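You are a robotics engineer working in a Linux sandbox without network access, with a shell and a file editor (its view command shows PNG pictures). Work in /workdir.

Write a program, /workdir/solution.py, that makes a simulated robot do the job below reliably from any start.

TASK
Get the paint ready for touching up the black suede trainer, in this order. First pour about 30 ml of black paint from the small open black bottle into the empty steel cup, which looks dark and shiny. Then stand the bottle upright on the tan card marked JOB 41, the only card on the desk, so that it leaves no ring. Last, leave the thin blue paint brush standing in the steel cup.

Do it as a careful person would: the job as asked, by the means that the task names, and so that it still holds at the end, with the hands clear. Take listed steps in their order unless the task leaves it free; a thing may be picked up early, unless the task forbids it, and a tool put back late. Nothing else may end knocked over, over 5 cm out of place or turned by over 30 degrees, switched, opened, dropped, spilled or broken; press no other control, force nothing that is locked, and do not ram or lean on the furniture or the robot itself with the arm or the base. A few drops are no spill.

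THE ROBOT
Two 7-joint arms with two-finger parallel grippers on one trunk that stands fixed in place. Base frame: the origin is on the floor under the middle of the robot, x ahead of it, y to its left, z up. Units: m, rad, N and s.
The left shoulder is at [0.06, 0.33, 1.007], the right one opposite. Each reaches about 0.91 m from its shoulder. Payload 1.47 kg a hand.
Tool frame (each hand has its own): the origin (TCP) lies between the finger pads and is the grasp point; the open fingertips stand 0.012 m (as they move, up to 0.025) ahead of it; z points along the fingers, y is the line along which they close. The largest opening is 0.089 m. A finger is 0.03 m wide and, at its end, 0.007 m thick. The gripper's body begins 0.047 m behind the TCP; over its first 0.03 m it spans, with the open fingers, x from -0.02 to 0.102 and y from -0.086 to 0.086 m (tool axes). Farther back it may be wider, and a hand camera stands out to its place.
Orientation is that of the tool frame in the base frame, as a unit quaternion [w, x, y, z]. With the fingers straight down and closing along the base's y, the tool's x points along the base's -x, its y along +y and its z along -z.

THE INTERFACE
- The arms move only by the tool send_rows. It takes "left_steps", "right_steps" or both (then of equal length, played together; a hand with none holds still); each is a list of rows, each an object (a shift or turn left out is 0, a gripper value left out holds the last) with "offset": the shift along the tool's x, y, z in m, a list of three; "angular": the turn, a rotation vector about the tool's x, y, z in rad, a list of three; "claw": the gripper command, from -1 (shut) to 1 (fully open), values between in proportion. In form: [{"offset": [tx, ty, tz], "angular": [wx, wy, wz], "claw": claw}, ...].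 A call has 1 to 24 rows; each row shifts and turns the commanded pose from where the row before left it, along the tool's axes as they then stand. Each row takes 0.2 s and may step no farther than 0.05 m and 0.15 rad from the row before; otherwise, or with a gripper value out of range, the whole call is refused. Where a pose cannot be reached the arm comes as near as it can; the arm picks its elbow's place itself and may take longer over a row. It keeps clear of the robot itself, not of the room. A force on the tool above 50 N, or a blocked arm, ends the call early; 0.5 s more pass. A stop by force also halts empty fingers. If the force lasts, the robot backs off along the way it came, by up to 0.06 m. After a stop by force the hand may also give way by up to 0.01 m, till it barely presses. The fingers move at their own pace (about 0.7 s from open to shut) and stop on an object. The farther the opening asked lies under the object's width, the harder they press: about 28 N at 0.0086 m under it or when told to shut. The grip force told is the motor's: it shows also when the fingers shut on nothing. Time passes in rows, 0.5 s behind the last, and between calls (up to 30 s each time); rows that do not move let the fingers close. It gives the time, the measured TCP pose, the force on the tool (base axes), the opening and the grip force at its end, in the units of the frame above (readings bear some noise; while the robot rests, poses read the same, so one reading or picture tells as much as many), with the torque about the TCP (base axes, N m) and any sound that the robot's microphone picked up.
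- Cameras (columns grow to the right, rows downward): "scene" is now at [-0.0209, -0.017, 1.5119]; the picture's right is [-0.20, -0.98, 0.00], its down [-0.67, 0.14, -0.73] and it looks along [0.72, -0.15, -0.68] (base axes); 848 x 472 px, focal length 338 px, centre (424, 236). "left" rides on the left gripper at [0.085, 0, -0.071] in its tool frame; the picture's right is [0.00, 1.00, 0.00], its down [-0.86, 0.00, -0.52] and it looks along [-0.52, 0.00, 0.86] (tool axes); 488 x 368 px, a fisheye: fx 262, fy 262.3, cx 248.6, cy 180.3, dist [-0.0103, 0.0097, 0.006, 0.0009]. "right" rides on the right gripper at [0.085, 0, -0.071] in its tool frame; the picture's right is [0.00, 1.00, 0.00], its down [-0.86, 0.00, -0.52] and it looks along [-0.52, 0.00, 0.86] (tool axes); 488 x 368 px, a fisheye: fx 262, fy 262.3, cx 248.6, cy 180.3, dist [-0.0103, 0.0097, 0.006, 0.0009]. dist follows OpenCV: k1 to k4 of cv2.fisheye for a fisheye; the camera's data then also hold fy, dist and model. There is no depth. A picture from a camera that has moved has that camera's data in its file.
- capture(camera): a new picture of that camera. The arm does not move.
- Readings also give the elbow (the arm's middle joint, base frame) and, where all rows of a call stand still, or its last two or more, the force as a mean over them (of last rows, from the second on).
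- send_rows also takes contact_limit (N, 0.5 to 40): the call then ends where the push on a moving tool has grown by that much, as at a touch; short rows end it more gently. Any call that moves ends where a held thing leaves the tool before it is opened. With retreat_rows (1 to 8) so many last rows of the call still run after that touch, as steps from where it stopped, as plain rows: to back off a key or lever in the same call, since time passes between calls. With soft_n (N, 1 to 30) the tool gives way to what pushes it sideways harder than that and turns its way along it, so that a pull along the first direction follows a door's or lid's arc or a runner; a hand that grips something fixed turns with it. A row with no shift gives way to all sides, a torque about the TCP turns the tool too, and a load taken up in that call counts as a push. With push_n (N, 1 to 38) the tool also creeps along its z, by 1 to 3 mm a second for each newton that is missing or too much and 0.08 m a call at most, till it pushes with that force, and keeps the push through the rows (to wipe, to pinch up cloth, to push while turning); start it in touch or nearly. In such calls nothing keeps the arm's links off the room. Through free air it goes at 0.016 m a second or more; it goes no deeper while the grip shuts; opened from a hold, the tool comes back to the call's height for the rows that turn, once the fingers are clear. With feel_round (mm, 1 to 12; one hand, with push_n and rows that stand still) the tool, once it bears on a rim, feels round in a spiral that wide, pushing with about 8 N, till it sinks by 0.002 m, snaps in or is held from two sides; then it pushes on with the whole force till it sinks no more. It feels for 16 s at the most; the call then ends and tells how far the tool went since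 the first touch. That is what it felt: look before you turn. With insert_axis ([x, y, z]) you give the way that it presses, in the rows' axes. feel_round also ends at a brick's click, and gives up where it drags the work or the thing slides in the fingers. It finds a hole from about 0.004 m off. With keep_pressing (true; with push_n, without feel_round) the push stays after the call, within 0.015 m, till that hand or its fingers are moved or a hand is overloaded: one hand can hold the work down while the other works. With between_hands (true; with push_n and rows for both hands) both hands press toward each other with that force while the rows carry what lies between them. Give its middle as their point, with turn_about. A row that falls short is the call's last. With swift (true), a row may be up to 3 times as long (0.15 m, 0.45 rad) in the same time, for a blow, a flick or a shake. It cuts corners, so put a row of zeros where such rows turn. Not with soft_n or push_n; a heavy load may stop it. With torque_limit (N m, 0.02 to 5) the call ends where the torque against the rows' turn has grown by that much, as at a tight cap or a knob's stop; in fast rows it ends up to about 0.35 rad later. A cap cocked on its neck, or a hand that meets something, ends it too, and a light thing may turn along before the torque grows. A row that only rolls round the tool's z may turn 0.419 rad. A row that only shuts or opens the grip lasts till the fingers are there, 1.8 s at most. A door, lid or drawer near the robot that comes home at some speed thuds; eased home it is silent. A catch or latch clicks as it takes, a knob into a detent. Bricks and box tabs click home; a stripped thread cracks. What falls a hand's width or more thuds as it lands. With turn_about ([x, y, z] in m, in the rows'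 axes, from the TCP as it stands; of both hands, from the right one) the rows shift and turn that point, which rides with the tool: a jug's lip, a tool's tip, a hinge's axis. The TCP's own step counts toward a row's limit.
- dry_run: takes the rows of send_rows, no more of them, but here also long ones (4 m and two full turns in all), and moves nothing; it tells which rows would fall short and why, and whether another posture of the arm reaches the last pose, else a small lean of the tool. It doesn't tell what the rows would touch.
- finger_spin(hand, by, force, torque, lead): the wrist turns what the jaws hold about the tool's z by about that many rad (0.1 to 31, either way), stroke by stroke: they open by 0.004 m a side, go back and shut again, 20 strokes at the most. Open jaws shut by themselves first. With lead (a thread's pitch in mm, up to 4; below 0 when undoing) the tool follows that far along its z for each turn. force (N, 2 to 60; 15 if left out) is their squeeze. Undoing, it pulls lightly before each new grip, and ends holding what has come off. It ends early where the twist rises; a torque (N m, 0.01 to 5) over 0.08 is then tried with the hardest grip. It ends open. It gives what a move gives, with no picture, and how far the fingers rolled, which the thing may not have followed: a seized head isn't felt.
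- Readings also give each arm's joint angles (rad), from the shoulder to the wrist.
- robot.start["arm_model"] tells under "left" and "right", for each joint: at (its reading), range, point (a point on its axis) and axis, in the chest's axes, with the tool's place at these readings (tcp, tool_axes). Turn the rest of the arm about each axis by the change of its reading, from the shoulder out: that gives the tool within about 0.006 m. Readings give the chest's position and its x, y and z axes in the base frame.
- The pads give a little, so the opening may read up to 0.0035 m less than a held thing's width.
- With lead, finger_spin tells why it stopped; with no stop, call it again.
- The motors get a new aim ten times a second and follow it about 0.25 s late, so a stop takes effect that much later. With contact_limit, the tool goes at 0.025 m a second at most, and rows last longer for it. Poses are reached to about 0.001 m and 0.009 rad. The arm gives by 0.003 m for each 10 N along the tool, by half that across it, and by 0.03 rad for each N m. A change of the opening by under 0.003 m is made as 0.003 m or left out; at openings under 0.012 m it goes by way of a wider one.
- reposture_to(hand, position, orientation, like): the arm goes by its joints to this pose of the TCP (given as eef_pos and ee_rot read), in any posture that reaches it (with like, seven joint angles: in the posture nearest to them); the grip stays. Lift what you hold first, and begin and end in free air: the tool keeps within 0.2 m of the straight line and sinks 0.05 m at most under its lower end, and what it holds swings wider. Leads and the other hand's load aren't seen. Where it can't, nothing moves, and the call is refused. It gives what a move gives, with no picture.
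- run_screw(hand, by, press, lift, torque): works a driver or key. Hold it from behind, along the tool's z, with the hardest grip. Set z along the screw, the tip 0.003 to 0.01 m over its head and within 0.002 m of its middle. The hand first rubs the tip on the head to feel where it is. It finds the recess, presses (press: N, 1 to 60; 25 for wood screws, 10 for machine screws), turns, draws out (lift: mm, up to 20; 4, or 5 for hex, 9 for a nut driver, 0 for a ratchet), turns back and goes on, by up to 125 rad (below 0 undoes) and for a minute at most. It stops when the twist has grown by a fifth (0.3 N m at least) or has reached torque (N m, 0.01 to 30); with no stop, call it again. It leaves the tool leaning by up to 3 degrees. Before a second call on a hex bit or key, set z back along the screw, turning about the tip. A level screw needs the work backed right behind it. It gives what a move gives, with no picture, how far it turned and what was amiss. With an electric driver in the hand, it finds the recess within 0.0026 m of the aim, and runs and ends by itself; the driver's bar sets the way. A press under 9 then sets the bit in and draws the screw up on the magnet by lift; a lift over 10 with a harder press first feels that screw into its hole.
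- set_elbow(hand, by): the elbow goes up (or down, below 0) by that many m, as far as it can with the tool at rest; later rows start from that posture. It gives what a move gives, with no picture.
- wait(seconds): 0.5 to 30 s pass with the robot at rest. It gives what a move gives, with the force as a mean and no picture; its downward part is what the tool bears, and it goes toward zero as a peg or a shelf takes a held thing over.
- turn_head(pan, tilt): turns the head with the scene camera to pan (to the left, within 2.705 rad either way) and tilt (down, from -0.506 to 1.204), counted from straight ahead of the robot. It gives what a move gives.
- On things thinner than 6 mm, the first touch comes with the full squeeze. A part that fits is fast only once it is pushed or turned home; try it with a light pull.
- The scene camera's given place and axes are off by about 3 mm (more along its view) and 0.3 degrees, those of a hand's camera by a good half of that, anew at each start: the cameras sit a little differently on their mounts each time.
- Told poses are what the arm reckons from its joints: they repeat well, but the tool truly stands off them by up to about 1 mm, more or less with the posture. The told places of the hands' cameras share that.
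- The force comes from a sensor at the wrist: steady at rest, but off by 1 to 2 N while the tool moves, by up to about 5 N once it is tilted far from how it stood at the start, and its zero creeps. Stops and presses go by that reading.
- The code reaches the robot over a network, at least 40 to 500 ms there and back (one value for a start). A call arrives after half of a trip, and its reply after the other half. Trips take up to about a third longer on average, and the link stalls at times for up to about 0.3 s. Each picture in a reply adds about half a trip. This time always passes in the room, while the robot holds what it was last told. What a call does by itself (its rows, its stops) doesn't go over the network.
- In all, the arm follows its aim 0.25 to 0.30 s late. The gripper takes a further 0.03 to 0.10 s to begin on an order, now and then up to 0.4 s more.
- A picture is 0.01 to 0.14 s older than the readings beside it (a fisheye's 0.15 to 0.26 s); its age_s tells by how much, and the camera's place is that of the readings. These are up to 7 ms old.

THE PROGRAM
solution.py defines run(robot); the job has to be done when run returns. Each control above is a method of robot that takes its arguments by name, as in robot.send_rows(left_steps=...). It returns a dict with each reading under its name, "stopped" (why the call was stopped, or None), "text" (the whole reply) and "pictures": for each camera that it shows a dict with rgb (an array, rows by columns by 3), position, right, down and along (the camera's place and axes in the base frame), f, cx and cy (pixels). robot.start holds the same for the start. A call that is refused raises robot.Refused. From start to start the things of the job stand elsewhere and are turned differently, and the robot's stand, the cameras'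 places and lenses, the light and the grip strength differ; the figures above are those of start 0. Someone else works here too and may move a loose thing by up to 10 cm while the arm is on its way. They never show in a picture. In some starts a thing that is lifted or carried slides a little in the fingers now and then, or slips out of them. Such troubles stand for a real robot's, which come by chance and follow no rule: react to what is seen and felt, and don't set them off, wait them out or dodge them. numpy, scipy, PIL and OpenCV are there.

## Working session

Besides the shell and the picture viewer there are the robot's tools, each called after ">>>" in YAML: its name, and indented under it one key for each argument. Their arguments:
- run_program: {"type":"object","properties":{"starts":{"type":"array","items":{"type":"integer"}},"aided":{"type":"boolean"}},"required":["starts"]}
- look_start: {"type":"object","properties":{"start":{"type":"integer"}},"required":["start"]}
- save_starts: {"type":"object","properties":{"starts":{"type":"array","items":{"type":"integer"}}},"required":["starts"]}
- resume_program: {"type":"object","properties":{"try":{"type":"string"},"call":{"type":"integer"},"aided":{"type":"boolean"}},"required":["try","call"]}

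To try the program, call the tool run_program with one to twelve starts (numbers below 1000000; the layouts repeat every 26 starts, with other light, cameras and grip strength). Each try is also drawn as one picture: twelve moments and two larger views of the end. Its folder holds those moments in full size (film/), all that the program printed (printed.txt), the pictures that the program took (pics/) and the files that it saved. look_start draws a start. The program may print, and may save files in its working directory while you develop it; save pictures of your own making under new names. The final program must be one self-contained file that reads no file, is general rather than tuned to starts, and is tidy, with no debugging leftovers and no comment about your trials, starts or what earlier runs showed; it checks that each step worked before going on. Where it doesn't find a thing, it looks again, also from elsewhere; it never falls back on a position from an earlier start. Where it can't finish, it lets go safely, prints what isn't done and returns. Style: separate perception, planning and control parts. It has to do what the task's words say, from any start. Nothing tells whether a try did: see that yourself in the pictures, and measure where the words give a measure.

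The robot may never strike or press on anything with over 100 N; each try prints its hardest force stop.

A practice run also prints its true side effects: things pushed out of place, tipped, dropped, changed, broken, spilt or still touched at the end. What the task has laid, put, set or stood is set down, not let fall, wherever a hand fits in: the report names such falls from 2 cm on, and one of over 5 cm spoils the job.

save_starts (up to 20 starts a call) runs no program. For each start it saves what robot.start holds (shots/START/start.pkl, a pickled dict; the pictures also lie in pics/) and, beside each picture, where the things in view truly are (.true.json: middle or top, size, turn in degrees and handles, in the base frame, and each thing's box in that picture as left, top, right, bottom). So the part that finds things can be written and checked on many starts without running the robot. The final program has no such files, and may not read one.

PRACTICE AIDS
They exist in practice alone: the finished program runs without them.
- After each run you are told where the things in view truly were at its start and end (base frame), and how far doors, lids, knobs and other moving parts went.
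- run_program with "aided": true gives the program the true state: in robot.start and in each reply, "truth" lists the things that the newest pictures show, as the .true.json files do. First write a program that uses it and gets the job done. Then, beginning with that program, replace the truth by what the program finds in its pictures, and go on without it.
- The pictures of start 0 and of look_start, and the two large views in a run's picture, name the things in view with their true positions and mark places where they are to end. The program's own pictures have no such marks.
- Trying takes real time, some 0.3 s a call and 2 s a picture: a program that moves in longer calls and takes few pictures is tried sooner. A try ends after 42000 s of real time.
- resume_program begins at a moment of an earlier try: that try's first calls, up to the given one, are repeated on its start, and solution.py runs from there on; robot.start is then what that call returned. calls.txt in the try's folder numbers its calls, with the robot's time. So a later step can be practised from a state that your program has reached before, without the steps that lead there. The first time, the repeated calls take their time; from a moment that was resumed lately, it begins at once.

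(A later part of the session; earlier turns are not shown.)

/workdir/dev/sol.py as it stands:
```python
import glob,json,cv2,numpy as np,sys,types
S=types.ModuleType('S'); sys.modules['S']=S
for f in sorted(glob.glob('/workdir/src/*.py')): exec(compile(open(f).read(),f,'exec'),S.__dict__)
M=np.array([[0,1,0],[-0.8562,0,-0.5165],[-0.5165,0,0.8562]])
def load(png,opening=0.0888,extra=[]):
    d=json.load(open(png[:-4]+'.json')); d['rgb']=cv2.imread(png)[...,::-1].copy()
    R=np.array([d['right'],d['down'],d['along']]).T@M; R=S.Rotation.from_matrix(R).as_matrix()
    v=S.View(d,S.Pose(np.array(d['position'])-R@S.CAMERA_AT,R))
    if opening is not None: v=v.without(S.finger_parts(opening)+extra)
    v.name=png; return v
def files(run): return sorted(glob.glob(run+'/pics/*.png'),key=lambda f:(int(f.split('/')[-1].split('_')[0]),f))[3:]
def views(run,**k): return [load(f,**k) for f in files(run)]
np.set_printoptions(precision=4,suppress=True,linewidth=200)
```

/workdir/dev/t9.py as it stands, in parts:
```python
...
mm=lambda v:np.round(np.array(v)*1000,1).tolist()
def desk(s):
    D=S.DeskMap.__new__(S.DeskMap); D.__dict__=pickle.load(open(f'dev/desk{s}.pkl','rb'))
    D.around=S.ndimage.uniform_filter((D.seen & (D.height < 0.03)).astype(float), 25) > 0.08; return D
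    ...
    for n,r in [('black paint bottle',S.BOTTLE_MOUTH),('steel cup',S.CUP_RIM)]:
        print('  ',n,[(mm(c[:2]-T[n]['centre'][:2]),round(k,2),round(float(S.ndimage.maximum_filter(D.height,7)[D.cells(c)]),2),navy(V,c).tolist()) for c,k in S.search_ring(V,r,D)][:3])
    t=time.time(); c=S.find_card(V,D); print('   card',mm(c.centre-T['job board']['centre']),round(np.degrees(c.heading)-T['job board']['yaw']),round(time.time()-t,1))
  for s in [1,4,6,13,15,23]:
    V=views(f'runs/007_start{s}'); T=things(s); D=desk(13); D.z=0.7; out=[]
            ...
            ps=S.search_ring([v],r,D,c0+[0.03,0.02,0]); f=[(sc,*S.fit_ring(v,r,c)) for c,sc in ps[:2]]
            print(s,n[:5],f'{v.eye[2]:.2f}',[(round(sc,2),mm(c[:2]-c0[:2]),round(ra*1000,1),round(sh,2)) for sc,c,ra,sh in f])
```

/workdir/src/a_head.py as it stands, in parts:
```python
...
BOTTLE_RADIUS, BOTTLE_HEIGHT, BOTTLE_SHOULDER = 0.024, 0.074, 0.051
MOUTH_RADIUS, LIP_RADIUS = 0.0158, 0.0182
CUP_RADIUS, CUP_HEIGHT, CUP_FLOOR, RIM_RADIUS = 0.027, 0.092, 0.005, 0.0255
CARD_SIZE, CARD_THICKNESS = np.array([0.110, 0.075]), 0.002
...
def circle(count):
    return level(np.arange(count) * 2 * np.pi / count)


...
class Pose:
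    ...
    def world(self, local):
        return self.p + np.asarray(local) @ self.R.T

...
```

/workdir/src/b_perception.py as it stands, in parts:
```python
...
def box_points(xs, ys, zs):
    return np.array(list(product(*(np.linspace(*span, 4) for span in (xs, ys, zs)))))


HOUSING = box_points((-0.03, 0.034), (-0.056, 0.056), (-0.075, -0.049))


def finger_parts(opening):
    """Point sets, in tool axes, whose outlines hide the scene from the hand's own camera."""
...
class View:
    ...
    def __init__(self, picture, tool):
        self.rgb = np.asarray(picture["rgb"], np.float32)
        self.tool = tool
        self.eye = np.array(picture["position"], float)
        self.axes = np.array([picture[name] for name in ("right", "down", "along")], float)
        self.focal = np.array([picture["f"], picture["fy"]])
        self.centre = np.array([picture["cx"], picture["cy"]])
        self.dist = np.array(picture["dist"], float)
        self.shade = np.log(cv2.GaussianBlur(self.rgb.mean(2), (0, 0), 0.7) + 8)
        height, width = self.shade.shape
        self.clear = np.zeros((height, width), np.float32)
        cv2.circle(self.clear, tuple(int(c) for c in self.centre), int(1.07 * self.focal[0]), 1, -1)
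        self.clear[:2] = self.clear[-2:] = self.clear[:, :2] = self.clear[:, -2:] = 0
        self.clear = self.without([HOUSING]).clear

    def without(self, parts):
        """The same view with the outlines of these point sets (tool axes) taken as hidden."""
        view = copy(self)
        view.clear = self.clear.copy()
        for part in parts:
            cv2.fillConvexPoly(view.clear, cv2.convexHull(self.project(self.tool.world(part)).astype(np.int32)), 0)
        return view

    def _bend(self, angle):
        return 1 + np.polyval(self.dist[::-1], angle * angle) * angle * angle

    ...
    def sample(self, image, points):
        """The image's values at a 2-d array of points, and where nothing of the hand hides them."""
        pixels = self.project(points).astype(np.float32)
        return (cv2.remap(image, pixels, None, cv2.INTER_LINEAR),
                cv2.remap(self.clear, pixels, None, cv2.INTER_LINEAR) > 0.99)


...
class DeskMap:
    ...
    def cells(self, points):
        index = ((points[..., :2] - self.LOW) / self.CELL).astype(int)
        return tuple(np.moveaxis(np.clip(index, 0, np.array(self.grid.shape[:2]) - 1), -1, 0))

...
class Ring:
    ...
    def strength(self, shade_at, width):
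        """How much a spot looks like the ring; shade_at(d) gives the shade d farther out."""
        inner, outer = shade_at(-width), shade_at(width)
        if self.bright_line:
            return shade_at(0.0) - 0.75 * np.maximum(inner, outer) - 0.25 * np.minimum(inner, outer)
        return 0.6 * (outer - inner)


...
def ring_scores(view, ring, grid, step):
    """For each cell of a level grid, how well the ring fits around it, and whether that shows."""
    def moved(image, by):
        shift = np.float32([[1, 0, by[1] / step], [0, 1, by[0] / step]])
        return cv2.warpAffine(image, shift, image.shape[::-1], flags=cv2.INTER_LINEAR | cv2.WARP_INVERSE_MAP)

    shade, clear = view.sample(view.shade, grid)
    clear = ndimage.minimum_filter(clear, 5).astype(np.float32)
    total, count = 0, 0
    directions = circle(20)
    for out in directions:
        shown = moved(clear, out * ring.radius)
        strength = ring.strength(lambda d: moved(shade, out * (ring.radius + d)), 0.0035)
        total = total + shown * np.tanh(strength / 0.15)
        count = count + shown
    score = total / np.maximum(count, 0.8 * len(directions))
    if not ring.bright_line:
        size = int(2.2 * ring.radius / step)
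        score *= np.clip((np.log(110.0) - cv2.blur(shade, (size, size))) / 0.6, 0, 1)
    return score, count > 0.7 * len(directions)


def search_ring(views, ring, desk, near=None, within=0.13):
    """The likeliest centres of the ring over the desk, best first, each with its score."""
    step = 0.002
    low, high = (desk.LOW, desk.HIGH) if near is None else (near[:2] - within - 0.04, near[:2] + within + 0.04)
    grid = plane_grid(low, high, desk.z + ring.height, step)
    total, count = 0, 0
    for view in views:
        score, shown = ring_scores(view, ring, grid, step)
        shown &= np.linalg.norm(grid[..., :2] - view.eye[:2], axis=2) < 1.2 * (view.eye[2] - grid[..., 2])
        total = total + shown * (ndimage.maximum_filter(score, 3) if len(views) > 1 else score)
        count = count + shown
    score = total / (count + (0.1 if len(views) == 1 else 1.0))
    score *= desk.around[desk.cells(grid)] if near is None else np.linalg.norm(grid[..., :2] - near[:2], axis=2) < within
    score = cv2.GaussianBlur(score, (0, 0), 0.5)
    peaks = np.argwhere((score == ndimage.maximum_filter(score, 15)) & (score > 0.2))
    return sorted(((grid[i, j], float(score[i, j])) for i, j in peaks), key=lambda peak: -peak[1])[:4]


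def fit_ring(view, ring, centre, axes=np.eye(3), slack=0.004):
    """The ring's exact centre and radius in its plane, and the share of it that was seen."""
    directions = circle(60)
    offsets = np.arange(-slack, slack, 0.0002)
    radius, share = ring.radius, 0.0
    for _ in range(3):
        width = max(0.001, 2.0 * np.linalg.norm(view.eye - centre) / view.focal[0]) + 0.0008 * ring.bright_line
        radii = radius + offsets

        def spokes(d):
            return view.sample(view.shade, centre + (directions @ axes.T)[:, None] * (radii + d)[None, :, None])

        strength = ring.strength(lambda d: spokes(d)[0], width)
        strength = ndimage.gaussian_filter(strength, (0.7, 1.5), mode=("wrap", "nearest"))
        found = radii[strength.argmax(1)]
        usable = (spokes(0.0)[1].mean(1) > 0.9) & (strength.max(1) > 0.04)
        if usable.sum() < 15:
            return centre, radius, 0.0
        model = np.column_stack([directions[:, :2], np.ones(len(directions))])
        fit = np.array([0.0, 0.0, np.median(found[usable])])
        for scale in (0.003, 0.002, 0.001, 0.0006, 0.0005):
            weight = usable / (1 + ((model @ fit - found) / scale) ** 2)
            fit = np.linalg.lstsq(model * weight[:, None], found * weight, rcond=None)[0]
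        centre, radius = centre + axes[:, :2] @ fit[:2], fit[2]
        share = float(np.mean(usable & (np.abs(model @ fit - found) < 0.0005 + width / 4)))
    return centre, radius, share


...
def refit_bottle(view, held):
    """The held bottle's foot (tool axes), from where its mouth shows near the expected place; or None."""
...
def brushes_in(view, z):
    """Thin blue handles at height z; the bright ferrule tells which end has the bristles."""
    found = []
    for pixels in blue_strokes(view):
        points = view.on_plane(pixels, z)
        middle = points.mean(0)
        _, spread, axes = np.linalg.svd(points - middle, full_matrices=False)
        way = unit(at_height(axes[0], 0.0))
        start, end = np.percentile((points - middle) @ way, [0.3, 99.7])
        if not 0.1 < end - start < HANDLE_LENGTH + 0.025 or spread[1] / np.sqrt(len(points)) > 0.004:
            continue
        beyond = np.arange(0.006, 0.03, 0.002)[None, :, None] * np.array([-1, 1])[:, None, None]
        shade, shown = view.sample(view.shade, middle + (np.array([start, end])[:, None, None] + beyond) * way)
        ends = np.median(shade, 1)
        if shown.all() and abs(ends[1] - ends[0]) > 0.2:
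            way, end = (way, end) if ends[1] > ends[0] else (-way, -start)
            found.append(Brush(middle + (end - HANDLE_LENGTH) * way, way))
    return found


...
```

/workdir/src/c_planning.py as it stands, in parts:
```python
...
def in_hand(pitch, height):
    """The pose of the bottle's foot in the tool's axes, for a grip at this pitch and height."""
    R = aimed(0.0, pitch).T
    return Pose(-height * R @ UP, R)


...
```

View /workdir/dev/m.png

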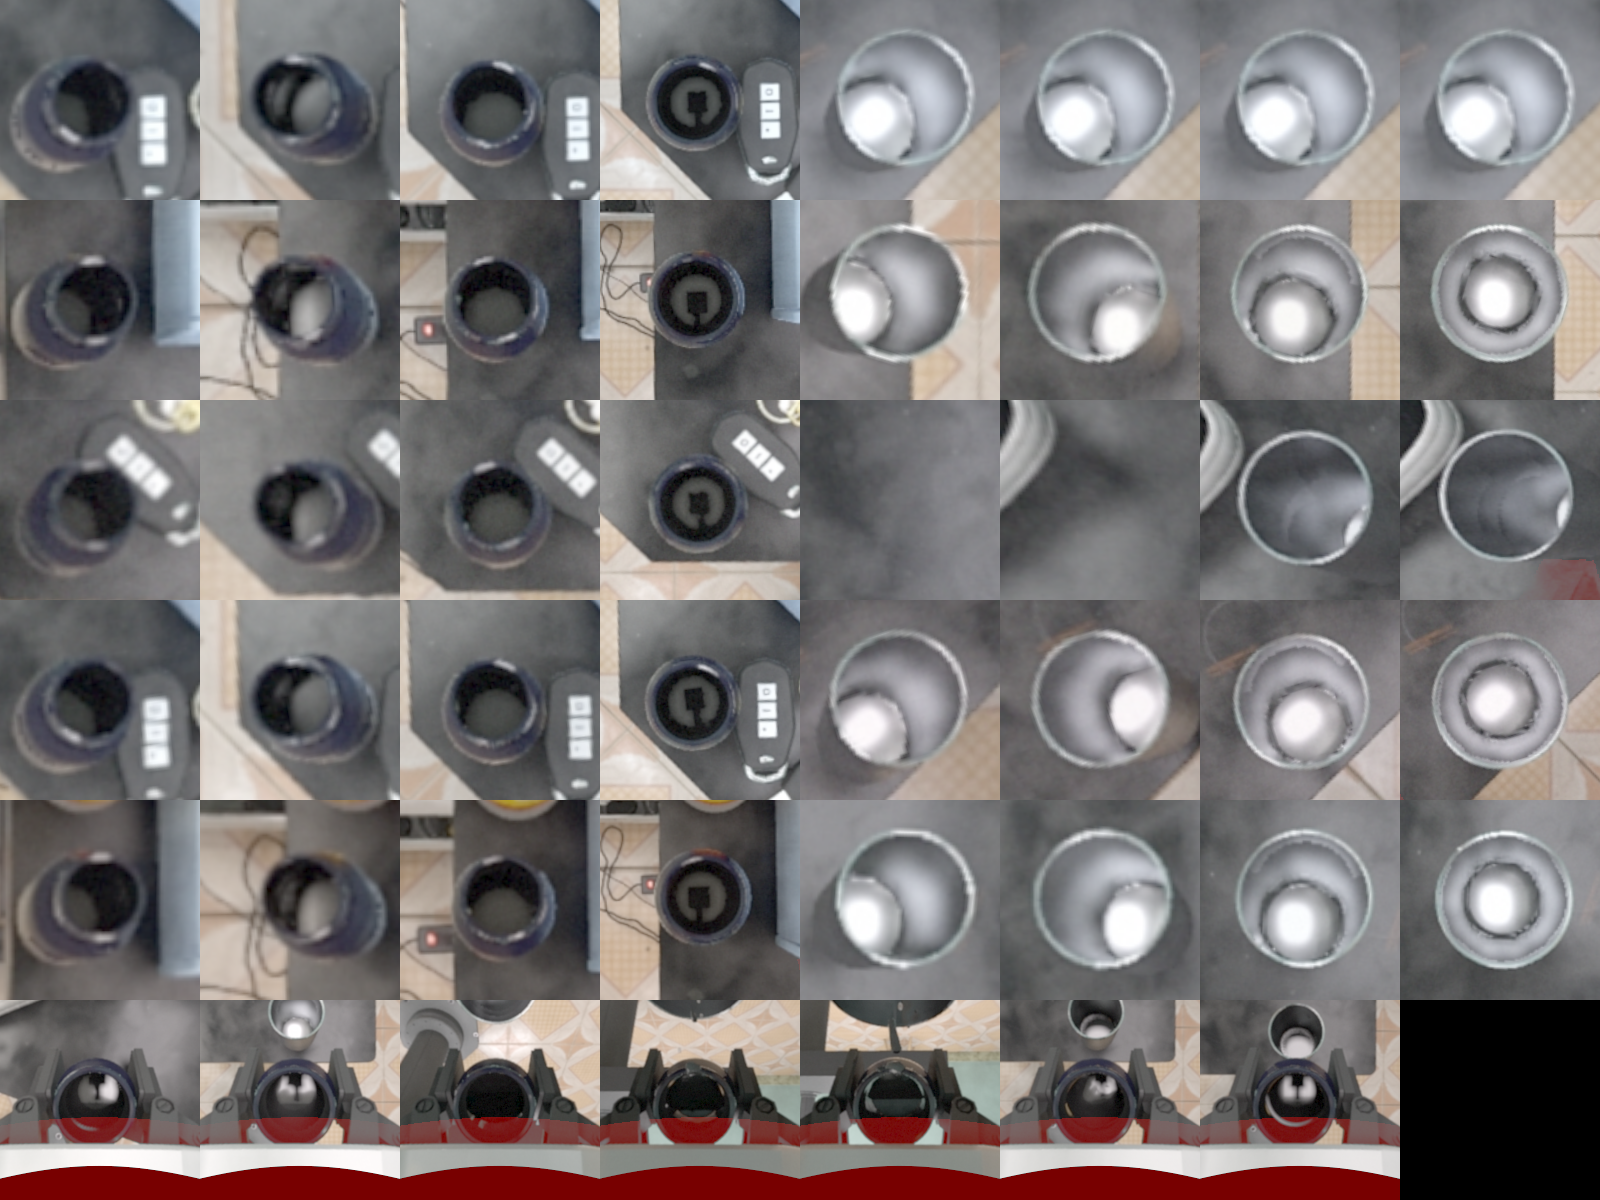

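```bash
cd /workdir && python3 - <<'E'
p='/workdir/src/b_perception.py'; s=open(p).read()
s=s.replace('''HOUSING = box_points((-0.03, 0.034), (-0.056, 0.056), (-0.075, -0.049))


''','')
s=s.replace('''        self.clear[:2] = self.clear[-2:] = self.clear[:, :2] = self.clear[:, -2:] = 0
        self.clear = self.without([HOUSING]).clear
''','''        housing_row = int(self.centre[1] + 0.55 * self.focal[1])
        self.clear[:2] = self.clear[housing_row:] = self.clear[:, :2] = self.clear[:, -2:] = 0
''')
s=s.replace('''        height, width = self.shade.shape
        self.clear = np.zeros((height, width), np.float32)
''','''        _, green, blue = np.moveaxis(cv2.GaussianBlur(self.rgb, (0, 0), 1.2), 2, 0) + 8
        self.blueness = np.log(blue / green / np.median((blue / green)[self.shade <= np.median(self.shade)]))
        self.clear = np.zeros_like(self.shade)
''')
s=s.replace('''    def _bend(self, angle):''','''    def pixel_size(self, point):
        return float(np.linalg.norm(self.eye - point) / self.focal[0])

    def _bend(self, angle):''')
s=s.replace("0.75 * np.maximum(inner, outer) - 0.25 * np.minimum(inner, outer)","0.65 * np.maximum(inner, outer) - 0.35 * np.minimum(inner, outer)")
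a=s.index('    shade, clear = view.sample(view.shade, grid)\n    clear = ndimage.minimum'); b=s.index('def search_ring')
s=s[:a]+'''    shade, clear = view.sample(view.shade, grid)
    clear = ndimage.minimum_filter(clear, 5).astype(np.float32)
    blueness = view.sample(view.blueness, grid)[0]
    width = float(np.clip(2 * view.pixel_size(grid.mean((0, 1))), 0.0015, 0.0035))
    total, count, navy = 0, 0, 0
    directions = circle(20)
    for out in directions:
        shown = moved(clear, out * ring.radius)
        strength = ring.strength(lambda d: moved(shade, out * (ring.radius + d)), width)
        total = total + shown * np.tanh(strength / 0.15)
        navy = navy + shown * np.tanh(moved(blueness, out * LIP_RADIUS) / 0.1)
        count = count + shown
    score = total / np.maximum(count, 0.8 * len(directions))
    if not ring.bright_line:
        size = int(2.2 * ring.radius / step)
        score *= np.clip((np.log(110.0) - cv2.blur(shade, (size, size))) / 0.6, 0, 1)
        score *= np.minimum(0.75 + 0.5 * navy / np.maximum(count, 1), 1)
    return score, count > 0.7 * len(directions)


'''+s[b:]
s=s.replace('''    step = 0.002
    low, high = (desk.LOW, desk.HIGH) if near is None else (near[:2] - within - 0.04''','''    step = 0.002 if near is None else 0.001
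    low, high = (desk.LOW, desk.HIGH) if near is None else (near[:2] - within - 0.04''')
s=s.replace("ndimage.maximum_filter(score, 15)) & (score > 0.2)","ndimage.maximum_filter(score, int(0.03 / step))) & (score > 0.2)")
s=s.replace("2.0 * np.linalg.norm(view.eye - centre) / view.focal[0]) + 0.0008 * ring.bright_line","2 * view.pixel_size(centre)) + 0.0005 * ring.bright_line")
open(p,'w').write(s)
p='/workdir/src/a_head.py'; s=open(p).read()
s=s.replace("0.0158, 0.0182","0.0153, 0.0182").replace("0.005, 0.0255","0.005, 0.026")
open(p,'w').write(s)
p='/workdir/dev/t9.py'; s=open(p).read()
s=s.replace(",round(float(S.ndimage.maximum_filter(D.height,7)[D.cells(c)]),2),navy(V,c).tolist()","").replace("round(ra*1000,1)","float(round(ra*1000,1))").replace("    t=time.time(); c=S.find_card","    continue\n    t=time.time(); c=S.find_card").replace("[1,4,6,13,15,23]:","[1,4,6,15]:")
open(p,'w').write(s)
E
python3 dev/t9.py | cut -c1-200
python3 - <<'E'
import sys; sys.path.insert(0,'/workdir/dev')
from t9 import *
for f in ['033','039','047','075','089','096','100']:
    v=load(f'/workdir/runs/006_start7/pics/{f}_right.png',None); h=S.in_hand(np.radians(45),0.035); r=S.refit_bottle(v,h); print(f,None if r is None else mm((r.p-h.p)@h.R), S.fit_ring(v,S.BOTTLE_MOUTH,v.tool.world(h.world(0.074*S.UP)),v.tool.R@h.R)[1:])
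E
```

```text
13
   black paint bottle [([3.0, 5.0], 0.75), ([157.0, -187.0], 0.52), ([-47.0, -31.0], 0.44)]
   steel cup [([-1.0, -2.0], 0.51), ([159.0, 220.0], 0.22)]
15
   black paint bottle [([2.0, 0.0], 0.67), ([18.0, -34.0], 0.49), ([142.0, -60.0], 0.44)]
   steel cup [([1.0, -1.0], 0.73), ([-37.0, 147.0], 0.3)]
23
   black paint bottle [([2.0, 0.0], 0.62), ([80.0, -196.0], 0.44), ([-80.0, -438.0], 0.41)]
   steel cup [([268.0, 93.0], 0.24), ([276.0, 135.0], 0.23)]
20
   black paint bottle [([-3.0, -2.0], 0.73), ([427.0, 276.0], 0.48), ([127.0, -8.0], 0.48)]
   steel cup [([1.0, 4.0], 0.54), ([99.0, 156.0], 0.24)]
17
   black paint bottle [([3.0, 1.0], 0.69), ([105.0, -193.0], 0.41), ([-267.0, -299.0], 0.38)]
   steel cup [([0.0, 0.0], 0.66), ([-26.0, 122.0], 0.3), ([-18.0, 164.0], 0.2)]
22
   black paint bottle [([0.0, 3.0], 0.66), ([226.0, -43.0], 0.46), ([106.0, -113.0], 0.44)]
   steel cup [([2.0, 1.0], 0.7)]
1 black 1.05 [(0.91, [-0.4, 2.7], 14.8, 0.95), (0.57, [19.4, -34.3], 12.7, 0.42)]
1 black 1.05 [(0.57, [-10.4, -28.6], 14.6, 0.33), (0.53, [0.6, 3.1], 15.1, 0.63)]
1 black 0.97 [(0.88, [-1.6, 4.1], 15.0, 1.0), (0.44, [17.2, -44.9], 11.4, 0.48)]
1 black 0.90 [(0.88, [-1.1, 2.5], 14.9, 0.95), (0.35, [18.8, -37.7], 12.1, 0.2)]
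1 steel 1.05 [(0.68, [1.1, -2.5], 26.1, 1.0)]
1 steel 1.05 [(0.69, [0.9, -2.5], 26.1, 1.0)]
1 steel 1.05 [(0.69, [0.9, -2.5], 26.1, 1.0)]
1 steel 1.05 [(0.69, [0.9, -2.5], 26.1, 1.0)]
4 black 1.05 [(0.87, [-0.5, 2.4], 14.7, 1.0), (0.59, [53.0, -23.9], 14.2, 0.42)]
4 black 1.05 [(0.56, [-29.4, -83.0], 13.1, 0.5), (0.45, [-9.5, -23.7], 14.8, 0.43)]
4 black 0.97 [(0.86, [-0.1, 2.1], 15.2, 0.93), (0.55, [14.7, -27.7], 13.7, 0.43)]
4 black 0.90 [(0.9, [0.4, 1.9], 15.2, 0.87), (0.48, [18.0, -25.9], 13.8, 0.48)]
4 steel 1.05 [(0.68, [2.6, -0.4], 26.3, 0.97)]
4 steel 1.05 [(0.7, [2.8, 0.7], 26.2, 0.88)]
4 steel 0.97 [(0.45, [2.4, -0.1], 26.5, 0.85)]
4 steel 0.94 [(0.58, [2.6, 0.0], 26.3, 0.92)]
6 black 1.05 [(0.87, [-2.0, 0.8], 14.7, 0.73), (0.6, [85.5, 38.0], 15.0, 0.37)]
6 black 1.05 [(0.66, [-2.2, 2.5], 14.8, 0.73), (0.59, [44.4, -28.0], 14.3, 0.35)]
6 black 0.97 [(0.87, [-2.5, 1.0], 14.9, 0.97), (0.46, [101.7, -61.8], 15.4, 0.47)]
6 black 0.90 [(0.9, [-1.7, 0.7], 15.1, 0.98), (0.36, [39.5, 1.0], 14.7, 0.32)]
6 steel 1.05 [(0.74, [-23.8, -94.8], 25.9, 0.93), (0.28, [32.8, 90.4], 27.2, 0.3)]
6 steel 1.05 [(0.67, [-22.7, -95.6], 25.8, 0.93), (0.28, [33.0, 58.7], 25.1, 0.47)]
6 steel 0.97 [(0.67, [0.6, -2.4], 25.7, 0.9)]
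6 steel 0.94 [(0.59, [1.5, -2.8], 25.7, 0.92)]
15 black 1.05 [(0.89, [1.0, -0.5], 14.5, 0.93), (0.54, [35.7, -25.7], 15.3, 0.33)]
15 black 1.05 [(0.59, [-43.3, -85.2], 13.6, 0.53), (0.54, [-12.4, -32.2], 17.9, 0.28)]
15 black 0.97 [(0.87, [0.4, -1.5], 15.1, 0.95), (0.48, [22.8, -27.5], 16.5, 0.3)]
15 black 0.90 [(0.9, [0.7, -1.7], 14.8, 0.88), (0.45, [124.0, -70.0], 13.5, 0.27)]
15 steel 1.05 [(0.68, [0.7, -2.4], 26.5, 1.0), (0.25, [-33.7, 128.7], 25.5, 0.45)]
15 steel 1.05 [(0.75, [0.3, -1.3], 26.3, 1.0), (0.29, [-35.3, 101.1], 24.4, 0.53)]
15 steel 0.97 [(0.5, [0.5, -2.0], 26.5, 0.97)]
15 steel 0.94 [(0.67, [-0.0, -1.9], 26.4, 1.0)]
033 [-4.1, 2.4, -5.1] (np.float64(0.014297908789820356), 0.5833333333333334)
039 [-4.2, 2.4, -4.6] (np.float64(0.015770542898624573), 0.3333333333333333)
047 [-4.9, 2.4, -5.4] (np.float64(0.015480363858626538), 0.45)
075 [-6.0, 2.1, -2.0] (np.float64(0.016132858087055595), 0.38333333333333336)
089 [-6.0, 2.0, -2.5] (np.float64(0.014192220321789583), 0.5166666666666667)
096 [-4.3, 2.4, -4.2] (np.float64(0.015339700014699859), 0.4)
100 [-4.1, 2.4, -4.7] (np.float64(0.013749847398643414), 0.35)
```

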